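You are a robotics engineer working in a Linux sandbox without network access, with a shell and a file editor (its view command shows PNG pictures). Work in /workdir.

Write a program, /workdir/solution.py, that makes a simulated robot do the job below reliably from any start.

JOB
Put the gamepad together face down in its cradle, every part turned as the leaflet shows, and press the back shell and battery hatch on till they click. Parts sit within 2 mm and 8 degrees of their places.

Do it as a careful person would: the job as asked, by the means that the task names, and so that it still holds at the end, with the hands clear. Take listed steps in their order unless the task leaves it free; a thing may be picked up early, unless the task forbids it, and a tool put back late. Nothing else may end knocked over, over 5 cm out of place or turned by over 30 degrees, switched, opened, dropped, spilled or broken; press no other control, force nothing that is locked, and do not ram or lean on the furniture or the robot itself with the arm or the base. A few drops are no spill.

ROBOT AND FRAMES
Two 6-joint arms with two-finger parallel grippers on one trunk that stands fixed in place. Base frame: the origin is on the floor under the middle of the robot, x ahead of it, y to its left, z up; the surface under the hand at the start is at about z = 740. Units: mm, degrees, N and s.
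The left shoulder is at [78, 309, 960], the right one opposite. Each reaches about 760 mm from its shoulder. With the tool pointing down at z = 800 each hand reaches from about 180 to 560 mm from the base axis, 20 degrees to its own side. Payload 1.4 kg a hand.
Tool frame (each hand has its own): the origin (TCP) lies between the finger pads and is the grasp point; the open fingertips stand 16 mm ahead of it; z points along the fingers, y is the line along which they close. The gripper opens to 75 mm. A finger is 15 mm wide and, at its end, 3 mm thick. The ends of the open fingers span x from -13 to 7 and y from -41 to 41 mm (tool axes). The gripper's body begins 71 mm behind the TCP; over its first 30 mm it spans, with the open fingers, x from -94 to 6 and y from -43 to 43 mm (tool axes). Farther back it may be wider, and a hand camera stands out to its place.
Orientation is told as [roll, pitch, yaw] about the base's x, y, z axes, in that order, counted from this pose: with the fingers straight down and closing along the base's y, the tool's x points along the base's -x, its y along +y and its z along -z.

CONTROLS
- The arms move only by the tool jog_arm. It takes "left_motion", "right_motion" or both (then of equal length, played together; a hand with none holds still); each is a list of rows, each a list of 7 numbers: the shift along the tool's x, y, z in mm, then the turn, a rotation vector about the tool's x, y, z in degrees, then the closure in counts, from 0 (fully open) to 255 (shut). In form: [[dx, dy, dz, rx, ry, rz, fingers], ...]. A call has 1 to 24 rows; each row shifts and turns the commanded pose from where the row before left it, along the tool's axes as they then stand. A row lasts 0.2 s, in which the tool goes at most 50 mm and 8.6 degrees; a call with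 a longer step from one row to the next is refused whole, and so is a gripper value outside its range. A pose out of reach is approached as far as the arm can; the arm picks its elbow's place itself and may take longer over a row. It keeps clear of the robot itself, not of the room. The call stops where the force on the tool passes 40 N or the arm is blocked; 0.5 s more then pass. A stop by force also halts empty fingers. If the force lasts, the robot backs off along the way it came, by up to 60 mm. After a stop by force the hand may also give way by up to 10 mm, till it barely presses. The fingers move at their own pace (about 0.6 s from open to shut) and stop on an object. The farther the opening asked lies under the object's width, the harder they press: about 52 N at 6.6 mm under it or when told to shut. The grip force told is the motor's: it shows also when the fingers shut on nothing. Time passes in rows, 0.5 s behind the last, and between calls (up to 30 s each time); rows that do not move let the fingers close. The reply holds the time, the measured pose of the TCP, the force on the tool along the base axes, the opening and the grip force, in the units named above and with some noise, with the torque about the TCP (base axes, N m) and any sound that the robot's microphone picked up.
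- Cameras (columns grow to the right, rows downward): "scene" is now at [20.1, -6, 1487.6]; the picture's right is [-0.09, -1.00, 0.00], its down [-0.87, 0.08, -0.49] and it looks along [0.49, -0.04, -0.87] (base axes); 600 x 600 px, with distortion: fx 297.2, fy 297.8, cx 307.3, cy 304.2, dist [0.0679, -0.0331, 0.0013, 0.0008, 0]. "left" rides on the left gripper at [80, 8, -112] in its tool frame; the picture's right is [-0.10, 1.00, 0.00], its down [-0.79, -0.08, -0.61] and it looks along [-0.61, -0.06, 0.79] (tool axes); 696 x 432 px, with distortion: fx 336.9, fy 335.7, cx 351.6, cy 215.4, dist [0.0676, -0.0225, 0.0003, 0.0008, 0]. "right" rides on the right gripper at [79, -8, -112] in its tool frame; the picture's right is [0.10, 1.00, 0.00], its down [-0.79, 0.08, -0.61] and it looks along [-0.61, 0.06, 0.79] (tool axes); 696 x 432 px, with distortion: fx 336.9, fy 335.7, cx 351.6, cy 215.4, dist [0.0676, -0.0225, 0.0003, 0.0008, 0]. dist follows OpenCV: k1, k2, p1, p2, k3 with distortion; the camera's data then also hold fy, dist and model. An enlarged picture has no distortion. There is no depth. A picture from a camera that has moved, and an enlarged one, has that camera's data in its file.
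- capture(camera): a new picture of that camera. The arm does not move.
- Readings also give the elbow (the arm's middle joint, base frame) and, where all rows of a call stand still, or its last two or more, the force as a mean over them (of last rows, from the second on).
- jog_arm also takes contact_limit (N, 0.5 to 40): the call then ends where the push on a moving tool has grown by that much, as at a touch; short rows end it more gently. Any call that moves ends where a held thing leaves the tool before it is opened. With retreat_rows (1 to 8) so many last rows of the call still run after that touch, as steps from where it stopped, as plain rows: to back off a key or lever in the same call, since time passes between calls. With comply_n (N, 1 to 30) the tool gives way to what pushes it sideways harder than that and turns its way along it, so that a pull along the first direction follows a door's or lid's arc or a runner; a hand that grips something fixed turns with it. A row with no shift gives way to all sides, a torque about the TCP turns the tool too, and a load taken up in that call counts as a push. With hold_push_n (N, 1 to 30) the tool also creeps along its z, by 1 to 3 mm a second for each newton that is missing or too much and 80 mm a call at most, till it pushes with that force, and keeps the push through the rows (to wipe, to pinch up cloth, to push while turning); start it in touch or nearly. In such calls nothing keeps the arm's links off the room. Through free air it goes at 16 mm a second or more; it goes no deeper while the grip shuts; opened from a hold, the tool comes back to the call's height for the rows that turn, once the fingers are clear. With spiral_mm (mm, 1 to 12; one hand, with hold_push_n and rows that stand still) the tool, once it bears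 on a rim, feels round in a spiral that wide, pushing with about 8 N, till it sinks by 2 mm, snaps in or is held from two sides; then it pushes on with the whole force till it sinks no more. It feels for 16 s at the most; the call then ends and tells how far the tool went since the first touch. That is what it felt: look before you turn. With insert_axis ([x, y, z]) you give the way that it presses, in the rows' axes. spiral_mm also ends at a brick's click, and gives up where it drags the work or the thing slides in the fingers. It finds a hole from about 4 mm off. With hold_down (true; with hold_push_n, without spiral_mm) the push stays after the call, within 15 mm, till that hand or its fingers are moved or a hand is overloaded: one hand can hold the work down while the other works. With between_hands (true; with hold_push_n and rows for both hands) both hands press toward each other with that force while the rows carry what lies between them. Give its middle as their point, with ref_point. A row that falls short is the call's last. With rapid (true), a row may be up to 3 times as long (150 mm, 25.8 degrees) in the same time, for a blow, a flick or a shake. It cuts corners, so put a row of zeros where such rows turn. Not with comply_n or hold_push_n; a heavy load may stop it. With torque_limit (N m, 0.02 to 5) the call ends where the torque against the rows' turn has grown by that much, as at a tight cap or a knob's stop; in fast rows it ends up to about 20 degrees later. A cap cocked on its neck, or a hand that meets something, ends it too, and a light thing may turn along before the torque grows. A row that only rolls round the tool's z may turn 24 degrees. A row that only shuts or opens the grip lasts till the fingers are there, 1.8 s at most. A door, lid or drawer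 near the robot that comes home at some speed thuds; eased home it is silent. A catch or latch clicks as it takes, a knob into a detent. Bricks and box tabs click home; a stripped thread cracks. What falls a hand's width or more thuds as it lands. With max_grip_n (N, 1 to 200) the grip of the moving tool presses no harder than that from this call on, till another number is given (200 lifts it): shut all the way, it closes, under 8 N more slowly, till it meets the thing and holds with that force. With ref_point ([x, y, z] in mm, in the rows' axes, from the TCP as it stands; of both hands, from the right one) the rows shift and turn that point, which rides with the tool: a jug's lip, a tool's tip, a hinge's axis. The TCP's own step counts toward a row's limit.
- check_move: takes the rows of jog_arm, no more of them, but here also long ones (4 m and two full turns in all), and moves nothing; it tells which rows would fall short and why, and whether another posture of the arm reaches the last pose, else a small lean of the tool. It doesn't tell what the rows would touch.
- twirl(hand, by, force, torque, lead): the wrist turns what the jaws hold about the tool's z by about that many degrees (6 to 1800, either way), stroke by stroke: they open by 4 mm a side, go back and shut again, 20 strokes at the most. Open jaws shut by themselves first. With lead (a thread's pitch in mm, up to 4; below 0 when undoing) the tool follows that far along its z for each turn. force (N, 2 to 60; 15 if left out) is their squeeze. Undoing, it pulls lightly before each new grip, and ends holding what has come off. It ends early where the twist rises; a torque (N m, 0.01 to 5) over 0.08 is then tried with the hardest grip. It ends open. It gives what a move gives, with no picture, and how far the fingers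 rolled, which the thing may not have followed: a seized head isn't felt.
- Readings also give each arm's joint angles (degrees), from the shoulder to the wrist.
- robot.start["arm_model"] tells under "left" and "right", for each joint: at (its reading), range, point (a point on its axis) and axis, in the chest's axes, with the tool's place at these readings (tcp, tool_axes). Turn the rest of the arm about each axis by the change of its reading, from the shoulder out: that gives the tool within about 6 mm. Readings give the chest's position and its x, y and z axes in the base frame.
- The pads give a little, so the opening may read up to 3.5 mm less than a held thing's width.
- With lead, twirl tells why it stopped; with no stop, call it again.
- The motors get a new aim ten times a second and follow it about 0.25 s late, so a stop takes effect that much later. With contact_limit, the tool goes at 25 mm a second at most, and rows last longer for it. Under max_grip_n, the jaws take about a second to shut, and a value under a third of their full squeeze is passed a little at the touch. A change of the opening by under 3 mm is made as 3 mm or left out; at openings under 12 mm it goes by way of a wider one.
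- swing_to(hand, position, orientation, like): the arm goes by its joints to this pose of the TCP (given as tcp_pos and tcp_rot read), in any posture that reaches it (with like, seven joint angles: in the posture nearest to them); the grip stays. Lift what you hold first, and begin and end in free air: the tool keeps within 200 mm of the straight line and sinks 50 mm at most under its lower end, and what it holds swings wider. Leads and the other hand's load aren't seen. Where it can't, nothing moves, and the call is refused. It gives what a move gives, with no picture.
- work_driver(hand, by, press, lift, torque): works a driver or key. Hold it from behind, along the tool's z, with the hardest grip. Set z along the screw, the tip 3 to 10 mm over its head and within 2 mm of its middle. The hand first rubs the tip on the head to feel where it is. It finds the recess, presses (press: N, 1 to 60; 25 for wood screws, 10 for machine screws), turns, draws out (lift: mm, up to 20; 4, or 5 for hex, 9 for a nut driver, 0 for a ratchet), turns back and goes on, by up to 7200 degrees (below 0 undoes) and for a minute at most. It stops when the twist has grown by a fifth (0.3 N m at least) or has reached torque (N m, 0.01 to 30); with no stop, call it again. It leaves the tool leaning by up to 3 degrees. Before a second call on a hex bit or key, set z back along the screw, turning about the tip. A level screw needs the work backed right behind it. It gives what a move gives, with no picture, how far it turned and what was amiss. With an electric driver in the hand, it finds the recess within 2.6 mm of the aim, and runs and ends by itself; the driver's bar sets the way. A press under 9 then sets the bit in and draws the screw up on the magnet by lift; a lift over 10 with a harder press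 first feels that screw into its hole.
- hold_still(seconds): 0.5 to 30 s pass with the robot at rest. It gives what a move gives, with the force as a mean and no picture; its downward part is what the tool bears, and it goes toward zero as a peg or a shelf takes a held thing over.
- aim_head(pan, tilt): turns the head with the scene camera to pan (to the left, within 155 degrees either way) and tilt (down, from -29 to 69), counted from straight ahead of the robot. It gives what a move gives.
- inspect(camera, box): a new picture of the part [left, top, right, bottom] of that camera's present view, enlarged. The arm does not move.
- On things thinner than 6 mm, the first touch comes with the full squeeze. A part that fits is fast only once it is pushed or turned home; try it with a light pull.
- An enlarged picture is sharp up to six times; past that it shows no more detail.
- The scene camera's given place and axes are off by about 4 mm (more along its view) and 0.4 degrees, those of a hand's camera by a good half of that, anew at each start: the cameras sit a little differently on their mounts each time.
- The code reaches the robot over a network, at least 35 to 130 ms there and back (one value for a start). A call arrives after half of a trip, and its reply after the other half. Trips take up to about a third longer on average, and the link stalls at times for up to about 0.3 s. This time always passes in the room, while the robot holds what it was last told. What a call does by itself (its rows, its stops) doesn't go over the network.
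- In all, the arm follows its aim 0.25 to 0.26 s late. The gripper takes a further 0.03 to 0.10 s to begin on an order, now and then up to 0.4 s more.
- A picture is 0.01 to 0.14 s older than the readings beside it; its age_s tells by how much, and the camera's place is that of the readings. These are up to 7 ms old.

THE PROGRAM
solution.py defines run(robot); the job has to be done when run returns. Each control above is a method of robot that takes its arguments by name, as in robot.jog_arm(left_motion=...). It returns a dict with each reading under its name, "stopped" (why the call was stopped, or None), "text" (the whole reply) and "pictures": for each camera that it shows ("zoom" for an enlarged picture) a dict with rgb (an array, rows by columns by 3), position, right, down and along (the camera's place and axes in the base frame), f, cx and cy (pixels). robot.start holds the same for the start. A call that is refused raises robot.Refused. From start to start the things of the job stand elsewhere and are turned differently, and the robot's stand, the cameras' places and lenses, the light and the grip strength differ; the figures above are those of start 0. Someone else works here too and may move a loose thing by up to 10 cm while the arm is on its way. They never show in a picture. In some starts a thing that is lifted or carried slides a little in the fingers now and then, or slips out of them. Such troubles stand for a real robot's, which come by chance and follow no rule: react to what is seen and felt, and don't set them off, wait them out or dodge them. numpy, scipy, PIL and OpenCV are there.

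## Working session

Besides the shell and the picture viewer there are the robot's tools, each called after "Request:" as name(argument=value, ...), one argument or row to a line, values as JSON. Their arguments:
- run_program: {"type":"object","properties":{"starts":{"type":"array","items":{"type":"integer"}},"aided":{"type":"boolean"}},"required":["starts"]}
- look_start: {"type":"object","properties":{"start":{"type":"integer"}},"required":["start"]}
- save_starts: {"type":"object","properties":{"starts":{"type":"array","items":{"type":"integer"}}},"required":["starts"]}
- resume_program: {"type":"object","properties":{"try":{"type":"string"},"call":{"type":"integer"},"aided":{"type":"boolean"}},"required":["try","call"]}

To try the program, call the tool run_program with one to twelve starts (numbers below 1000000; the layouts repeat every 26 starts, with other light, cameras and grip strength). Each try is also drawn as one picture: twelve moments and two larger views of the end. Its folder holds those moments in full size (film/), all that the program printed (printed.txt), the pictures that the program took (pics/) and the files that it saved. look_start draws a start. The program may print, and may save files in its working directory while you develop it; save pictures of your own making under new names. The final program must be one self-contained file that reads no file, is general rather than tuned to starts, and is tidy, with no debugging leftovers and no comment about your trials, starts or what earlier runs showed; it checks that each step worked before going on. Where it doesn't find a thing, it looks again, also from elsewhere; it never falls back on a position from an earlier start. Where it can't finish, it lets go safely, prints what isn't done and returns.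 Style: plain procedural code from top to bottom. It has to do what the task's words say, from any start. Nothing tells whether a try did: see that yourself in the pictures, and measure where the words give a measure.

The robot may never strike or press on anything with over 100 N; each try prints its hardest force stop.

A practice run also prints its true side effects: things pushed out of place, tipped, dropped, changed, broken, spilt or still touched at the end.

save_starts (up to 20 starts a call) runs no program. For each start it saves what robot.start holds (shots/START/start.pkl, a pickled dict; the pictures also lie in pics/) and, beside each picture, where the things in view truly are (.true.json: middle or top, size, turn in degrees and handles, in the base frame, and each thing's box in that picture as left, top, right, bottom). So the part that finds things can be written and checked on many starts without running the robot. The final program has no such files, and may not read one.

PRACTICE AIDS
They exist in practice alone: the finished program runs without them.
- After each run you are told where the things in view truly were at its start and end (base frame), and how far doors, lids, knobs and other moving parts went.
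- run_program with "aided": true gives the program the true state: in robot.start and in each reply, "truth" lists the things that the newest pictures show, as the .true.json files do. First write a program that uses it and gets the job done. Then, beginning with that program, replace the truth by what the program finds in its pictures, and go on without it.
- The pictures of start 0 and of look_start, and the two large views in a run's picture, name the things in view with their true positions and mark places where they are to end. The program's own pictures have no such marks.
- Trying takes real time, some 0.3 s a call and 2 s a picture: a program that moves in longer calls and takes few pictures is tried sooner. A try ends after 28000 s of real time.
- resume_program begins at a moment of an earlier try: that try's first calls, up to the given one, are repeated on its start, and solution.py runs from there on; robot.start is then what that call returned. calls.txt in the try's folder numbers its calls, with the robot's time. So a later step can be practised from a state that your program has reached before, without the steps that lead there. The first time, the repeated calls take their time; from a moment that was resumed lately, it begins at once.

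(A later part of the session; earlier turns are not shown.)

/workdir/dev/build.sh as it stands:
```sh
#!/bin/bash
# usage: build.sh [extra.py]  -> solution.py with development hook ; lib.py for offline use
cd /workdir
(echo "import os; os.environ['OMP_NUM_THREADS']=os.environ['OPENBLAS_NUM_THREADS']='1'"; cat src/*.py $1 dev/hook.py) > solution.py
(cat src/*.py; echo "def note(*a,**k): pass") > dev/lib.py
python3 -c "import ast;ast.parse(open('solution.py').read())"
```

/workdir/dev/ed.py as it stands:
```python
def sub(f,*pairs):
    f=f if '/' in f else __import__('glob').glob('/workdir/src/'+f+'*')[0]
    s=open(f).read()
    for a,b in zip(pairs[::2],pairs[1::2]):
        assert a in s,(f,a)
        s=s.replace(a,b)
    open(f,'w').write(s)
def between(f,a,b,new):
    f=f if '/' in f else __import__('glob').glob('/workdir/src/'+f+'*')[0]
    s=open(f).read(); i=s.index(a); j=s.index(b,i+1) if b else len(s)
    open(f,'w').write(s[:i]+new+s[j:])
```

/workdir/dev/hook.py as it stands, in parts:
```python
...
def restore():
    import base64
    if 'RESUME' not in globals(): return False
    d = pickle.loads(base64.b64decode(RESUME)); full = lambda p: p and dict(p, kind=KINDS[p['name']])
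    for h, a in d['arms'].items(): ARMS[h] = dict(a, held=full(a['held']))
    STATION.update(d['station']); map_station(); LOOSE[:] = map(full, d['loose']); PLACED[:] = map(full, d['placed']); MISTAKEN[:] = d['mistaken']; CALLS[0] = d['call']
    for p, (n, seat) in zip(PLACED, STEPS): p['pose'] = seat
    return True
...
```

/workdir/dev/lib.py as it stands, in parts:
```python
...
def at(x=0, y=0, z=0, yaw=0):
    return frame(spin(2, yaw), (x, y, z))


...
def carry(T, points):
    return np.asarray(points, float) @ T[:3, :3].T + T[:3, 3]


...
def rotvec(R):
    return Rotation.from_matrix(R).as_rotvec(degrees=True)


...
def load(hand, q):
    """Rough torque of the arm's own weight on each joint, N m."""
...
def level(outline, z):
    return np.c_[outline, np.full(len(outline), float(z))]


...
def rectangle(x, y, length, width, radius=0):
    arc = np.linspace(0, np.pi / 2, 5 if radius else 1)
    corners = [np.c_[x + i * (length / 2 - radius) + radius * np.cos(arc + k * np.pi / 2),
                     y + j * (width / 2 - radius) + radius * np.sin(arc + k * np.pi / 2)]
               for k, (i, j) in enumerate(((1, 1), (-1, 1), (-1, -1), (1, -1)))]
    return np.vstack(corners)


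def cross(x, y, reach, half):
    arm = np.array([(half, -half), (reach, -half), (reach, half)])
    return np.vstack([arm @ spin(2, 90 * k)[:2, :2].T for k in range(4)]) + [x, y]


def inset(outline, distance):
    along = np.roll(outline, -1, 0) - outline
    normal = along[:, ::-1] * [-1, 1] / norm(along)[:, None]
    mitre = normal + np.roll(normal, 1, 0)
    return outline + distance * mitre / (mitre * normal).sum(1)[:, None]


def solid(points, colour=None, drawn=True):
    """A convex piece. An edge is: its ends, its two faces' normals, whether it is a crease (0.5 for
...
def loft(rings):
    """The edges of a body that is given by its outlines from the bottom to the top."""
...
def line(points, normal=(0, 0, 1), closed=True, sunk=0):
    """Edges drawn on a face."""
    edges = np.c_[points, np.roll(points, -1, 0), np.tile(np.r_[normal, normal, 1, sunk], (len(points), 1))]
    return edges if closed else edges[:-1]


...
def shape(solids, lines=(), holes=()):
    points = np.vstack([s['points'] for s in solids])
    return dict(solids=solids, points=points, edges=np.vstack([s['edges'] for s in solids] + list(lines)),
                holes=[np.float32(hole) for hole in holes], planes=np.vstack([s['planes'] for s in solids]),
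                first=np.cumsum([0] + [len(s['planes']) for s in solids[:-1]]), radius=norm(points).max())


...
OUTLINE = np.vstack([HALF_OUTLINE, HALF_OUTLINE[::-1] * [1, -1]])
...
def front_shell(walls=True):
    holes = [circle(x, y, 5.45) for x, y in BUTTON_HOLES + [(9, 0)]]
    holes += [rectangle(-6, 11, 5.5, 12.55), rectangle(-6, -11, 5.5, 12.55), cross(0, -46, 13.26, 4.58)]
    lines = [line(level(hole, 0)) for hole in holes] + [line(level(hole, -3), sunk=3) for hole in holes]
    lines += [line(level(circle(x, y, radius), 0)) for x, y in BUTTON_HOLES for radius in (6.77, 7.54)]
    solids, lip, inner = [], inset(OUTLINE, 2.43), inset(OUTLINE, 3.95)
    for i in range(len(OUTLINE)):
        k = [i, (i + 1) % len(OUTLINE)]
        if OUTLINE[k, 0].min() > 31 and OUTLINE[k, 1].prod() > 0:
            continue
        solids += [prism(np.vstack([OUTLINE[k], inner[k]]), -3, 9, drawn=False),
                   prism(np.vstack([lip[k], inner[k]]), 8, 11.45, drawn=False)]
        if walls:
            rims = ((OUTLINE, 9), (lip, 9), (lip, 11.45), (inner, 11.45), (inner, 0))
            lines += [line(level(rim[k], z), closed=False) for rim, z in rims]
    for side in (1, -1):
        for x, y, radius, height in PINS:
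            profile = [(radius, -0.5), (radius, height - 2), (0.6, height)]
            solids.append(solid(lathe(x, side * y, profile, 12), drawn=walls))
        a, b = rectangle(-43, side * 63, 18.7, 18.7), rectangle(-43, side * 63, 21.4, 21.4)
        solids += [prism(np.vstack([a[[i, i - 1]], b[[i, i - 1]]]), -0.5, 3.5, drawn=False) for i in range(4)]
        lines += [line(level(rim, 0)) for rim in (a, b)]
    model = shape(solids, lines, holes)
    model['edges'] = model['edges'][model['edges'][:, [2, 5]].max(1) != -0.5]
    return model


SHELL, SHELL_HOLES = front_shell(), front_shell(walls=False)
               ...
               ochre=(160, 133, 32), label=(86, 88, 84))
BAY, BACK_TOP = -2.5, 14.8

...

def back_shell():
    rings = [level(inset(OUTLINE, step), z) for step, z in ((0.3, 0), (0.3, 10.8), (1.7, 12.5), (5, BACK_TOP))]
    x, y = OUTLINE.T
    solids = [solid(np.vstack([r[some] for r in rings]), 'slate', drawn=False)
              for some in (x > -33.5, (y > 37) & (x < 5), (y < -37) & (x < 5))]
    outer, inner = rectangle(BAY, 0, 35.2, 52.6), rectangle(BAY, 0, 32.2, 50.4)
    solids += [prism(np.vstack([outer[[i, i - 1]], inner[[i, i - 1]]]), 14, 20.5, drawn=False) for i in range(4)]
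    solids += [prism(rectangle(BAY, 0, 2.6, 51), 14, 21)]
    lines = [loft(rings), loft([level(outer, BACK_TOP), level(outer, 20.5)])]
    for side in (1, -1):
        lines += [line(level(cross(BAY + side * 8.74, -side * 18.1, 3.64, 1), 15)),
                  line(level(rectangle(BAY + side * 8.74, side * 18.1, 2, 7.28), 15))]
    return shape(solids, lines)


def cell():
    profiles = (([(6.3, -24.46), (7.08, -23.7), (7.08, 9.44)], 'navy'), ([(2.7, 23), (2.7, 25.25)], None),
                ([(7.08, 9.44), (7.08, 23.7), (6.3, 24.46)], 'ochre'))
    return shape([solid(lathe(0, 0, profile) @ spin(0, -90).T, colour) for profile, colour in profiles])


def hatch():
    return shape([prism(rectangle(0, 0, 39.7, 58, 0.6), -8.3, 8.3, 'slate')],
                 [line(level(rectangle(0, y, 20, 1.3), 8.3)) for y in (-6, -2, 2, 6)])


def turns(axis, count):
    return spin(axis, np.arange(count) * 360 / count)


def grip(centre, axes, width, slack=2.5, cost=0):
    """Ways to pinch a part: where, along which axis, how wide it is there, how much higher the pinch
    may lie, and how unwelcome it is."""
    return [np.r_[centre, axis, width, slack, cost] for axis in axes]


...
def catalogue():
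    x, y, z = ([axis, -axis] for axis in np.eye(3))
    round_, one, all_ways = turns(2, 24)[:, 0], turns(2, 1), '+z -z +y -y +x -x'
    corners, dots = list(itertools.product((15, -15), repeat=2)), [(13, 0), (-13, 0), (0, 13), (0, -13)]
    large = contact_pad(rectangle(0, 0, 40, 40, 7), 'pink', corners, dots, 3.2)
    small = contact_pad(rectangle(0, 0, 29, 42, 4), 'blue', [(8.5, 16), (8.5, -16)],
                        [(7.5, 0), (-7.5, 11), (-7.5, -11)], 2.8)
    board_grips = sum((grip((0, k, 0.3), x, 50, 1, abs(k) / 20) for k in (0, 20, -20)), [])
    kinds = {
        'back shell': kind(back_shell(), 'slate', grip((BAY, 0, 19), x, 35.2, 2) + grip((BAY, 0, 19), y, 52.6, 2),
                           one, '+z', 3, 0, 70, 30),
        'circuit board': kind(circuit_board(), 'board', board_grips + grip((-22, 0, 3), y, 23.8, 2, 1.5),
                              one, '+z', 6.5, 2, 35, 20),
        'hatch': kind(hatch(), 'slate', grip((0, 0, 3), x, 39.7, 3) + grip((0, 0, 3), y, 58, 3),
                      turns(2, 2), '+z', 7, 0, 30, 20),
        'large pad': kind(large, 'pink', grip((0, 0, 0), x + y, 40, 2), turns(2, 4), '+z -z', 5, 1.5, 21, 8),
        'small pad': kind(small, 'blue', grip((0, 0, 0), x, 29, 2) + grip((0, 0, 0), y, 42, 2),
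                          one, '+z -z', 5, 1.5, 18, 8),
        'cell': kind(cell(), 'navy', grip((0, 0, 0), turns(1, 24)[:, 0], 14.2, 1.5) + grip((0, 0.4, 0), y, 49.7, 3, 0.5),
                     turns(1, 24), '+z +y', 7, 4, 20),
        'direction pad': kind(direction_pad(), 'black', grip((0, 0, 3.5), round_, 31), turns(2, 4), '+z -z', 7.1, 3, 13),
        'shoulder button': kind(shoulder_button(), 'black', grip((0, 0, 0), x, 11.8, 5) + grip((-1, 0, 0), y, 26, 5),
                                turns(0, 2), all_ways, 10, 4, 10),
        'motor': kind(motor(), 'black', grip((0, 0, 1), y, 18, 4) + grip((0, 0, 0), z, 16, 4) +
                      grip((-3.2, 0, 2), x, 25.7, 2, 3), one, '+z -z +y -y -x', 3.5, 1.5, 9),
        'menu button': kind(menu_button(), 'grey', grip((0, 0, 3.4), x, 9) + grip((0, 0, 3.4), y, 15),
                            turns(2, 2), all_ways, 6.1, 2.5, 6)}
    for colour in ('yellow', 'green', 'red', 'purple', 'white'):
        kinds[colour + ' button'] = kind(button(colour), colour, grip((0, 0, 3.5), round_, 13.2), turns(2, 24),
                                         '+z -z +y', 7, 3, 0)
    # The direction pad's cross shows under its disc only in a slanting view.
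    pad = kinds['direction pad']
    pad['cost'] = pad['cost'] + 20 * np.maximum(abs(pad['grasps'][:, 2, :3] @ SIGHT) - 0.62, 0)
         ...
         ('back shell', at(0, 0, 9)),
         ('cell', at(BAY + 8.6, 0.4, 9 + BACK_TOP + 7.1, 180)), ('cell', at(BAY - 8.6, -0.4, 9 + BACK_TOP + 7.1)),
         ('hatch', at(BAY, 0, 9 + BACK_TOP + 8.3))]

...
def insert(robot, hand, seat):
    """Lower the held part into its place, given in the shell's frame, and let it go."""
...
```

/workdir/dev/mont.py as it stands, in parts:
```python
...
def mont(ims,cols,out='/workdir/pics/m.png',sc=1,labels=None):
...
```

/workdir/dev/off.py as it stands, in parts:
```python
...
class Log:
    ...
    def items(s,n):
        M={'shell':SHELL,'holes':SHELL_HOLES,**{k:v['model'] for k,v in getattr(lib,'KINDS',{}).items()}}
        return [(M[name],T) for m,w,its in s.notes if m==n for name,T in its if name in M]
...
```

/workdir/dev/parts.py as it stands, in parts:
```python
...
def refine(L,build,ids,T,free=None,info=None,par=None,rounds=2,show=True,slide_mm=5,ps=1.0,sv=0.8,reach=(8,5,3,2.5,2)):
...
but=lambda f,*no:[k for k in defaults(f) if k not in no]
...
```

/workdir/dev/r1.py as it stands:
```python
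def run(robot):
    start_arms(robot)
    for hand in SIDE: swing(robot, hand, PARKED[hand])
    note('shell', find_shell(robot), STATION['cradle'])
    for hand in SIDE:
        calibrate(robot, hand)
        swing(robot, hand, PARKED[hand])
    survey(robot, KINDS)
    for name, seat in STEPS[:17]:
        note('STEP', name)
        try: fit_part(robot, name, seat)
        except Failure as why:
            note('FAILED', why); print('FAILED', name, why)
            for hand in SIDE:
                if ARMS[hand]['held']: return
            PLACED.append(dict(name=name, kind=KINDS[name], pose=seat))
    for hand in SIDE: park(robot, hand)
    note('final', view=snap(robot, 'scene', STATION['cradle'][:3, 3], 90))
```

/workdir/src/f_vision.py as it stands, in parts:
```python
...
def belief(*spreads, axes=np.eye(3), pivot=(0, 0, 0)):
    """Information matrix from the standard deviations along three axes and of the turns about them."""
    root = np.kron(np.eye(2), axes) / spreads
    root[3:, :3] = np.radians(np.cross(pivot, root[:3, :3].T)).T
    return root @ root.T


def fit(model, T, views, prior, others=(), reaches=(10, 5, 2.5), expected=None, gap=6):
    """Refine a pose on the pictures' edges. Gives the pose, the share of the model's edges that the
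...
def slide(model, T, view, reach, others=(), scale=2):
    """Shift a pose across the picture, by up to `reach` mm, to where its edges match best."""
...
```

View /workdir/pics/m.png

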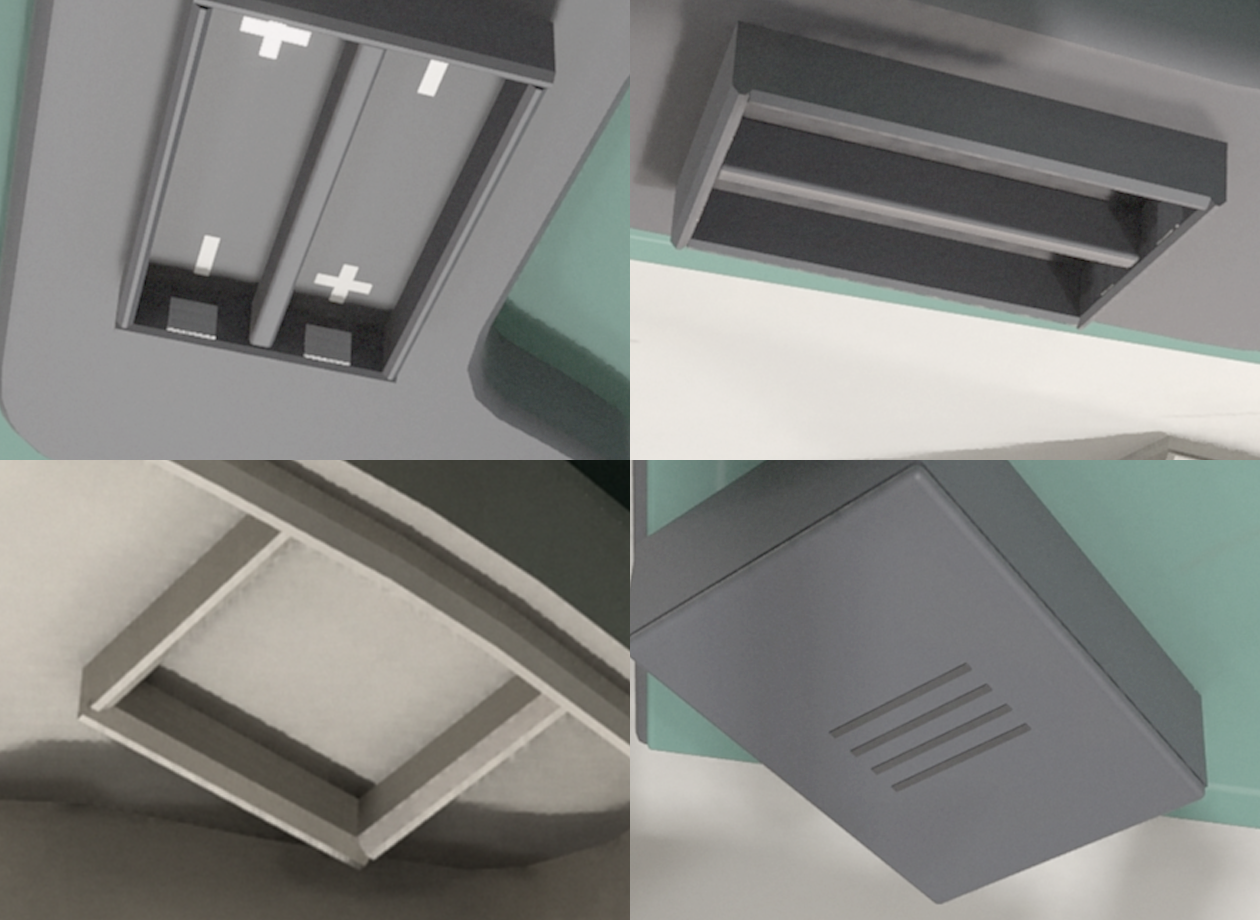

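```bash
cd /workdir/dev; grep -E "shell #|hatch #|pocket #" ../runs/025_start8/notes.txt | cut -c1-22 | tr '\n' ' '; cat > parts2.py <<'EOF'
from parts import *
def wall(x,y,length,thick,along,z0,z1,z2,top,lean=0):
    a=[(s*thick/2,z) for s in (1,-1) for z in (z0,z1)]+[(lean+s*top/2,z2) for s in (1,-1)]
    P=np.array([(u,e*length/2,z) for u,z in a for e in (1,-1)])
    if along==0: P=P[:,[1,0,2]]
    return solid(P+[x,y,0])
def back2(h=14.8,c=5,c1=1.7,z1=12.5,z0=10.8,g=0.3,bx=-2.5,bl=35.5,bw=55,t=1.6,h1=21,h2=22,tw=0.4,dv=2.6,d1=20,d2=21,dw=1,fz=15,my=18,mx=8.7,mr=3.6,mh=1):
    rings=[level(inset(OUTLINE,s),z) for s,z in ((g,0),(g,z0),(c1,z1),(c,h))]; O=OUTLINE
    sol=[solid(np.vstack([r[m] for r in rings]),drawn=False) for m in (O[:,0]>-33.5,(O[:,1]>37)&(O[:,0]<5),(O[:,1]<-37)&(O[:,0]<5))]
    for s in (1,-1): sol+=[wall(bx+s*(bl-t)/2,0,bw-t,t,1,h,h1,h2,tw),wall(bx,s*(bw-t)/2,bl,t,0,h,h1,h2,tw)]
    sol+=[wall(bx,0,bw-2*t,dv,1,h,d1,d2,dw)]; lines=[loft(rings)]
    for s in (1,-1): lines+=[line(level(cross(bx+s*mx,-s*my,mr,mh),fz)),line(level(rectangle(bx+s*mx,s*my,2*mh,2*mr),fz))]
    return shape(sol,lines)
def hatch2(l=39.7,w=58,h=16.6,r=0.7,rl=20,rw=1.3,rs=4,rh=0.2):
    return shape([solid(np.vstack([level(rectangle(0,0,l,w),-8.3),level(rectangle(0,0,l,w),h-8.3-r),level(rectangle(0,0,l-2*r,w-2*r),h-8.3)]))],[line(level(rectangle(0,y*rs,rl,rw),h-8.3+rh)) for y in (-1.5,-.5,.5,1.5)])
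def pocket(a=18.7,t=1.35,h1=3,h2=4.5,tw=0.4,cx=-43,cy=-63):
    sol=[]
    for s in (1,-1): sol+=[wall(cx+s*(a+t)/2,cy,a+2*t,t,1,0,h1,h2,tw,s*(t-tw)/2),wall(cx,cy+s*(a+t)/2,a+2*t,t,0,0,h1,h2,tw,s*(t-tw)/2)]
    rim=[s for s in SHELL['solids'] if s['points'][:,1].max()<-30 and s['points'][:,0].max()<0 and s['points'][:,2].max()>8 and s['points'][:,2].max()!=12]
    e=SHELL['edges']; e=e[(e[:,1]<-30)&(e[:,0]<0)&(e[:,2]>8)&(e[:,2]==e[:,5])]
    return shape(sol+rim,[e])
if __name__=='__main__':
    L=Log('025_start'+sys.argv[1]); L.restore(); ims=[]
    def go(build,word,free,off=at(),**k):
        ids=[n for n,w,_ in L.notes if w[0] in word]; T=L.items(ids[0])[-1][1]; T=at(*T[:3,3],rotvec(T[:3,:3])[2]); n=ids[0]
        M=build(); T=fit(M,slide(M,T,L[n],12)[0],[L[n]],belief(5,5,0.1,.1,.1,5),reaches=(20,10,5,3),expected=T)[0]
        p,im=refine(L,build,ids,T,free,slide_mm=3,sv=0.6,**k); ims.extend(im[i] for i in (0,len(im)//2-1,len(im)//2+1))
    go(back2,('back shell','whole'),but(back2))
    go(hatch2,('hatch',),but(hatch2,'rh'))
    go(pocket,('pocket',),but(pocket))
    mont(ims,3,sc=0.6)
EOF
python3 parts2.py 8 > /tmp/o8 2>&1 & sleep 5; python3 parts2.py 6; wait; cat /tmp/o8
```

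```text
c35 candidate back she c35 candidate hatch #1 c37 back shell #21 c40 back shell #23 c43 back shell #25 c46 back shell #27 c49 back shell #29 c52 back shell #31 c55 back shell #33 c58 back shell #35 c61 back shell #37 c64 hatch #39 c66 hatch #40 c68 hatch #41 c70 hatch #42 c73 hatch #43 c75 hatch #44 c77 pocket #45 c79 pocket #46 c81 pocket #47 c83 pocket #48 c85 pocket #49 c87 pocket #50 c89 pocket #51 c91 pocket #52 c93 pocket #53 h=12.85(0.04) c=5.00(1.00) c1=2.23(0.02) z1=12.82(0.04) z0=9.67(0.09) g=0.11(0.03) bx=-2.22(0.01) bl=36.79(0.04) bw=55.38(0.04) t=1.78(0.03) h1=17.79(0.25) h2=20.56(0.04) tw=0.00(0.02) dv=2.33(0.04) d1=20.05(0.92) d2=19.75(0.04) dw=2.66(0.03) fz=13.24(0.05) my=18.58(0.03) mx=8.85(0.02) mr=3.57(0.03) mh=0.97(0.02) | support [0.59 0.54 0.6  0.54 0.54 0.6  0.6  0.6  0.53 0.59 0.5  0.57 0.6  0.59 0.63 0.59 0.56 0.55]
  pose [ 537.08 -211.63  749.23   -0.11   -0.03   -3.75] scatter [0.63 0.7  0.53 0.37 0.2  0.25]
l=39.92(0.07) w=59.40(0.09) h=16.69(0.08) r=0.56(0.05) rl=19.77(0.12) rw=1.34(0.02) rs=3.96(0.01) | support [0.67 0.54 0.48 0.62 0.66 0.62]
  pose [ 339.83 -300.89  759.02   -0.04    0.25   46.34] scatter [0.57 0.93 0.44 0.26 0.24 0.21]
a=19.39(0.04) t=0.88(0.02) h1=3.35(0.06) h2=3.99(0.02) tw=0.05(0.04) cx=-43.24(0.02) cy=-63.31(0.01) | support [0.56 0.52 0.5  0.32 0.52 0.5  0.55 0.61 0.54]
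  pose [420.98  17.35 758.76   0.05   0.3    0.31] scatter [0.82 0.79 0.49 0.27 0.31 0.15]
h=11.55(0.06) c=2.04(0.12) c1=1.44(0.08) z1=12.18(0.12) z0=5.99(0.17) g=-1.65(0.04) bx=-3.02(0.02) bl=36.55(0.03) bw=55.12(0.04) t=1.61(0.03) h1=16.66(0.14) h2=19.42(0.06) tw=0.01(0.01) dv=2.22(0.04) d1=19.61(0.07) d2=19.70(0.06) dw=2.55(0.06) fz=13.93(0.06) my=18.01(0.04) mx=8.74(0.02) mr=4.22(0.06) mh=0.43(0.02) | support [0.46 0.4  0.51 0.51 0.53 0.58 0.53 0.57 0.41 0.54 0.39 0.53 0.34 0.43 0.47 0.51 0.51 0.41]
  pose [ 476.98 -196.99  749.54   -0.46    0.1  -145.7 ] scatter [0.76 0.6  0.6  0.33 0.33 0.2 ]
l=41.36(0.07) w=59.46(0.09) h=16.93(0.05) r=0.40(0.06) rl=19.93(0.09) rw=1.35(0.02) rs=3.97(0.01) | support [0.72 0.6  0.73 0.63 0.46 0.78]
  pose [ 294.89 -159.04  758.01    0.29    0.4   148.72] scatter [0.41 1.14 0.39 0.23 0.23 0.23]
a=18.72(0.03) t=1.49(0.02) h1=3.00(0.05) h2=3.97(0.02) tw=0.63(0.04) cx=-42.98(0.02) cy=-63.01(0.01) | support [0.6  0.55 0.62 0.45 0.46 0.54 0.56 0.64 0.55]
  pose [369.43 122.28 758.79   0.21   0.1    0.25] scatter [0.51 0.6  0.66 0.18 0.12 0.18]
```

View /workdir/pics/m.png

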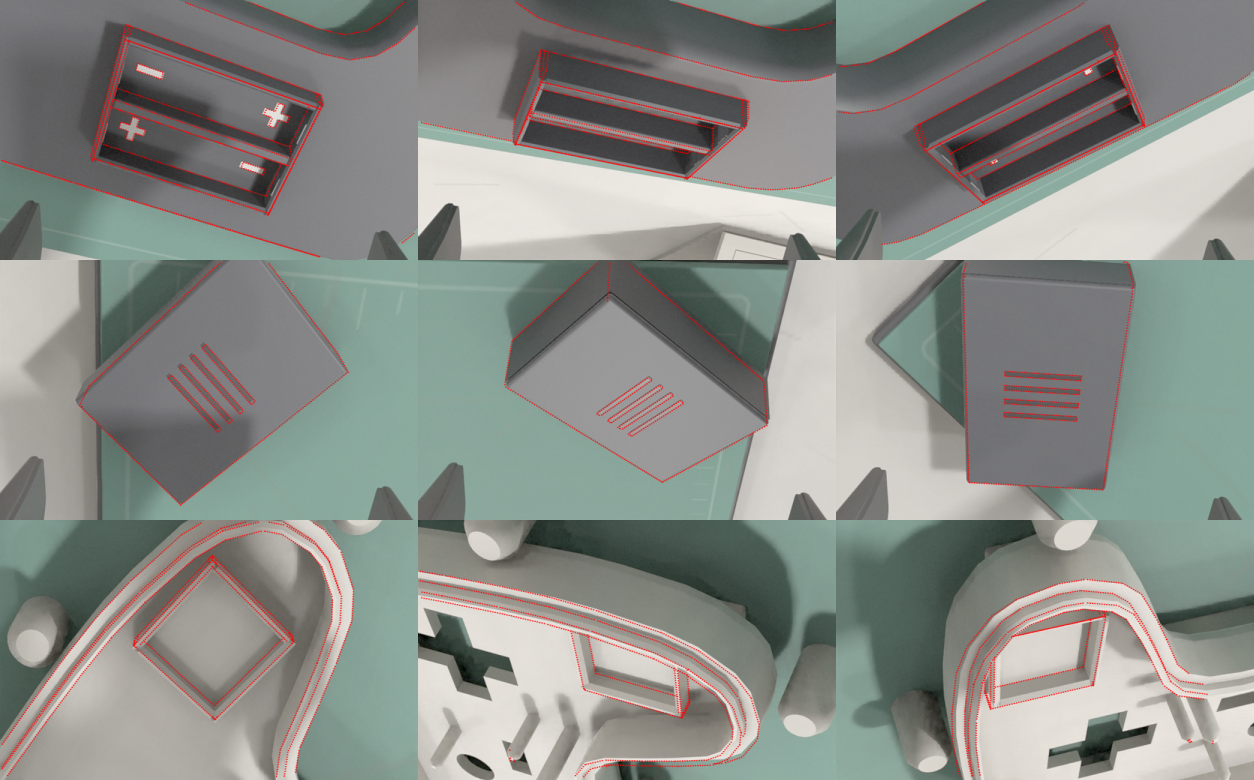

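```bash
cd /workdir/dev; python3 - <<'EOF'
import json,glob
S={}
for f in sorted(glob.glob('/workdir/shots/*/pics/*.true.json')):
    d=json.load(open(f)); d=d if isinstance(d,list) else d.get('things',d)
    for x in d:
        if any(k in x['name'] for k in ('hatch','shell','cell','circuit')): S.setdefault(x['name'],set()).add((tuple(x.get('size',())),x['centre'][2]))
print(S)
EOF
cat > parts3.py <<'EOF'
from parts2 import *
def back3(h=13,c=2.3,c1=0.7,z1=12.2,z0=10.5,g=0.1,bx=-2.2,bl=36.6,bw=55.2,t=1.7,h1=19.7,h2=20.6,tw=0.3,dv=2.3,d1=19.2,d2=20,dw=0.8,fz=13.2,my=18.3,mx=8.8,mr=3.55,mh=1):
    return back2(**locals())
L=Log('025_start'+sys.argv[1]); L.restore(); ims=[]
def go(build,word,free,par={},**k):
    ids=[n for n,w,_ in L.notes if w[0] in word]; T=L.items(ids[0])[-1][1]; T=at(*T[:2,3],750 if 'whole' in word else 758.3,rotvec(T[:3,:3])[2]); n=ids[1]
    M=build(**par); T=max((fit(M,slide(M,T@at(yaw=y),L[n],12)[0],[L[n]],belief(5,5,0.1,.1,.1,5),reaches=(10,5,3),expected=T) for y in (-4,-2,0,2,4)),key=lambda f:f[1])[0]
    p,im=refine(L,build,ids,T,free,par=par,slide_mm=2,sv=0.5,ps=0.4,reach=(5,4,3,2.5,2),**k); ims.extend(im[i] for i in (1,len(im)//2,len(im)//2+2))
go(back3,('back shell','whole'),but(back3))
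go(hatch2,('hatch',),but(hatch2,'rh'),dict(l=41,w=59.5,h=16.8,r=0.5))
mont(ims,3,sc=0.6,name='m'+sys.argv[1]) if 0 else mont(ims,3,sc=0.6)
EOF
python3 parts3.py 6 > /tmp/o8 2>&1 & sleep 5; python3 parts3.py 8; wait; cat /tmp/o8
```

```text
{'gamepad circuit board': {((128.0, 50.0, 6.0), 760.0)}, 'penlight cell': {((50.0, 14.0, 14.0), 757.0), ((50.0, 14.0, 14.0), 758.0), ((50.0, 14.0, 14.0), 760.0)}}
h=11.80(0.05) c=1.54(0.15) c1=1.26(0.15) z1=11.48(0.14) z0=10.03(0.10) g=0.24(0.03) bx=-1.12(0.03) bl=37.67(0.04) bw=55.73(0.04) t=2.60(0.03) h1=17.23(0.08) h2=19.90(0.05) tw=0.09(0.02) dv=3.03(0.05) d1=15.82(0.12) d2=19.38(0.05) dw=0.00(0.03) fz=12.01(0.06) my=18.51(0.03) mx=9.24(0.02) mr=3.60(0.04) mh=0.94(0.02) | support [0.38 0.55 0.44 0.53 0.51 0.51 0.68 0.69 0.6  0.65 0.47 0.67 0.49 0.65 0.43 0.6  0.45 0.57]
  pose [ 478.23 -196.32  748.87   -0.38   -0.17 -145.84] scatter [0.54 0.6  0.55 0.27 0.34 0.12]
l=41.90(0.05) w=59.92(0.07) h=16.81(0.04) r=0.50(0.05) rl=20.15(0.07) rw=1.36(0.02) rs=3.98(0.01) | support [0.75 0.67 0.74 0.67 0.81 0.79]
  pose [ 295.12 -158.78  757.62    0.24    0.39  148.66] scatter [0.65 1.06 0.22 0.2  0.17 0.13]
h=12.96(0.04) c=2.28(0.05) c1=0.99(0.11) z1=11.70(0.15) z0=9.69(0.15) g=0.16(0.03) bx=-1.94(0.03) bl=37.23(0.03) bw=55.27(0.04) t=2.15(0.02) h1=19.95(0.05) h2=21.02(0.04) tw=0.01(0.05) dv=2.75(0.02) d1=19.63(0.04) d2=19.54(0.40) dw=0.73(0.40) fz=13.09(0.05) my=18.33(0.02) mx=8.90(0.01) mr=3.63(0.02) mh=0.96(0.01) | support [0.65 0.55 0.61 0.54 0.57 0.56 0.67 0.58 0.65 0.66 0.69 0.69 0.66 0.62 0.67 0.62 0.66 0.58]
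  pose [ 537.16 -211.38  748.75   -0.34   -0.01   -3.79] scatter [0.44 0.44 0.41 0.14 0.13 0.21]
l=41.81(0.06) w=59.79(0.07) h=16.76(0.05) r=0.42(0.05) rl=20.04(0.07) rw=1.37(0.02) rs=3.99(0.01) | support [0.74 0.65 0.63 0.81 0.77 0.71]
  pose [ 340.06 -301.03  757.59   -0.04    0.66   46.37] scatter [0.49 0.43 0.52 0.18 0.13 0.08]
```

```bash
cd /workdir; python3 - <<'EOF'
import sys; sys.path.insert(0,'dev')
from ed import *
between('e_parts','def back_shell','def cell','''def wall(length, thickness, bottom, eaves, ridge):
    """The corners of a gabled wall that runs along y."""
    profile = [(side * x, z) for side in (1, -1) for x, z in ((thickness / 2, bottom), (thickness / 2, eaves), (0.1, ridge))]
    return np.array([(x, end * length / 2, z) for x, z in profile for end in (1, -1)])


def back_shell():
    rings = [level(inset(OUTLINE, step), z) for step, z in ((0.15, 0), (0.15, 9.2), (1, 11.2), (2.3, BACK_TOP))]
    x, y = OUTLINE.T
    solids = [solid(np.vstack([r[some] for r in rings]), 'slate', drawn=False)
              for some in (x > -33.5, (y > 37) & (x < 5), (y < -37) & (x < 5))]
    solids.append(solid(carry(at(BAY), wall(51.2, 2.7, BACK_TOP, 19, 19.6))))
    lines = [loft(rings)]
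    for side in (1, -1):
        solids += [solid(carry(at(BAY + side * 17.6), wall(53, 2.1, BACK_TOP, 19.4, 20.5))),
                   solid(carry(at(BAY, side * 26.6, 0, 90), wall(37.3, 2.1, BACK_TOP, 19.4, 20.5)))]
        lines += [line(level(cross(BAY + side * 8.9, -side * 18.35, 3.62, 0.97), BACK_TOP + 0.15)),
                  line(level(rectangle(BAY + side * 8.9, side * 18.35, 1.94, 7.24), BACK_TOP + 0.15))]
    return shape(solids, lines)


''')
between('e_parts','def hatch','def turns','''def hatch():
    body = np.vstack([level(rectangle(0, 0, 41.9 - bevel, 59.9 - bevel), z) for bevel, z in ((0, -8.4), (0, 7.95), (0.9, 8.4))])
    return shape([solid(body, 'slate')], [line(level(rectangle(0, y, 20, 1.36), 8.6)) for y in (-6, -2, 2, 6)])


''')
sub('e_parts',"BAY, BACK_TOP = -2.5, 14.8","BAY, BACK_TOP = -2, 12.4","grip((BAY, 0, 19), x, 35.2, 2) + grip((BAY, 0, 19), y, 52.6, 2)","grip((BAY, 0, 17), x, 37.3, 1.5) + grip((BAY, 0, 17), y, 55.3, 1.5)",
 "39.7, 3) + grip((0, 0, 3), y, 58, 3)","41.9, 3) + grip((0, 0, 3), y, 59.9, 3)","'+z', 7, 0, 30, 20)","'+z', 8, 0, 30, 20)","'+z +y', 7, 4, 20)","'+z +y', 7.5, 4, 20)",
 "'+z -z +y -y -x', 3.5, 1.5, 9)","'+z -z +y -y -x', 4, 1.5, 9)","BAY + 8.6","BAY + 8.9","BAY - 8.6","BAY - 8.9","BACK_TOP + 8.3","BACK_TOP + 8.4")
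sub('d2_shell',"21.4, 21.4)","21.6, 21.6)","-0.5, 3.5, drawn","-0.5, 4, drawn","lines += [line(level(rim, 0)) for rim in (a, b)]","lines += [line(level(rim, z)) for rim, z in ((a, 0), (b, 0), (b, 4))]")
EOF
dev/build.sh dev/r1.py; for f in runs/02[45]*/notes.txt; do echo $f; grep -E "c[0-9]+ shell|calibrated| mount" $f | cut -c1-200; done
```

```text
runs/024_start2/notes.txt
c4 shell 0.56 [369.16 69.71 760 -0 0 -0.69]
c8 mount left #2 support=0.75 T=[-1.41 1.13 -1.12 -0 -0.02 0.02]
c25 calibrated left correction=[-0.57 0.56 0.22 3.68 -0.7 -1.64 -0 -0.03 -0.01 0.13 0.43 0 15.81 3.18 -0.5 1.04 -1.04 0.94 -0.08 -0.19 -0.15] rms=[1.48 1.12 1.28 0.9 0.69 0.83]
c30 mount right #12 support=0.79 T=[-1.06 -0.46 -1.17 -0.01 -0.01 -0.01]
c47 calibrated right correction=[-0.35 0.14 0.63 0.97 2.12 -1.33 -0 -0.01 0.01 -0.03 0.33 0 -2.22 7.28 2.33 0.19 0.62 1.08 -0.13 -0.13 -0.11] rms=[1.35 0.78 1.2 0.92 1.5 1.14]
runs/024_start3/notes.txt
c4 shell 0.65 [470.28 -22.66 760 0 -0 -0.26]
c8 mount left #2 support=0.70 T=[-1.48 0.65 -1.86 0.05 -0.01 -0.02]
c25 calibrated left correction=[0.35 0.71 -0.3 3.24 0.74 -1.06 0 0 -0.01 0.25 0.02 0 9.26 11.22 0.44 1.52 -0.65 1.75 -0.18 -0.02 -0.05] rms=[1.41 1.5 1.67 0.83 0.36 1.12]
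c31 mount right #12 support=0.70 T=[0.55 1.92 -3.79 -0.05 -0.01 0.02]
c48 calibrated right correction=[0.79 -0.29 0.24 -2.81 3.19 -3.59 0 0.02 0.01 0.13 0.21 -0 -13.83 12.83 2.83 -0.81 -1.67 3.63 -0.02 -0.16 -0.25] rms=[0.91 0.99 1.06 0.85 1.75 1.31]
runs/024_start4/notes.txt
c4 shell 0.66 [470.8 -86.18 760 -0 0 0.46]
c9 mount left #2 support=0.65 T=[0.76 -1.38 0.74 0.05 -0.02 -0.04]
c26 calibrated left correction=[1.39 0.52 -0.43 -1.3 1.5 -0.01 0 0.01 0 0.18 0.27 0 -14.75 -9.12 1.59 -1.13 1.25 -0.88 -0.04 -0.06 0.13] rms=[0.97 0.83 1.42 0.94 0.39 1.01]
c32 mount right #12 support=0.72 T=[-0.11 1.17 4.33 -0.01 -0.01 0.01]
c49 calibrated right correction=[0.46 -0.33 0.6 -3.33 1.46 -5.22 0 0.01 0.01 0.08 0.12 -0 -11.89 -2.33 2.38 -0.58 -1.31 -4.4 0 -0.19 0.18] rms=[0.8 0.78 1.05 1.21 2.02 1.2]
runs/024_start6/notes.txt
c4 shell 0.63 [421.69 17.83 760 -0 -0 0.22]
c8 mount left #2 support=0.73 T=[-1.22 2.15 0.07 0.05 0.02 -0.03]
c25 calibrated left correction=[-0.42 0.21 0.18 0.6 -2.28 -1.95 -0 -0.01 0 0.13 0.39 0 0.89 -5.07 1.88 0.89 -2.15 -0.22 -0.1 -0.26 -0.05] rms=[1.17 0.96 0.91 0.48 0.56 0.35]
c30 mount right #12 support=0.71 T=[-2.88 -0.03 1.29 0.01 0 -0.01]
c47 calibrated right correction=[0.01 -0.03 0.77 -2.07 0.43 -1.23 0 0.01 0 0.1 0.31 -0 -6.05 -2.3 4.43 1.99 0.14 -1.39 -0.3 -0.1 -0.1] rms=[1.12 0.51 0.93 0.52 0.6 1.22]
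runs/025_start6/notes.txt
c4 shell 0.63 [422.22 17.91 759 -0 -0 0.21]
c8 mount right #2 support=0.76 T=[-2.87 -0.03 1.26 0.02 -0 -0.01]
c25 calibrated right correction=[0.19 0.02 0.71 -2 0.49 -1.05 -0 0.01 0.01 0.05 0.18 0 -4.76 -3.11 3.19 1.94 0.12 -1.32 -0.24 -0.1 -0.11] rms=[0.9 0.44 1.04 1.09 1.67 1.34]
runs/025_start8/notes.txt
c4 shell 0.64 [370.49 122.7 759 -0 0 0.14]
c8 mount right #2 support=0.77 T=[-3.83 -4.07 3.5 0.03 -0.03 0.04]
c25 calibrated right correction=[-0.18 0.18 -0.23 -3.83 0.16 -3.12 0 0.02 0 0.16 0.06 0 -20.92 4.14 2.2 2.87 3.85 -3.59 0.06 -0.04 0.09] rms=[0.81 0.83 1.19 0.68 0.46 0.93]
```

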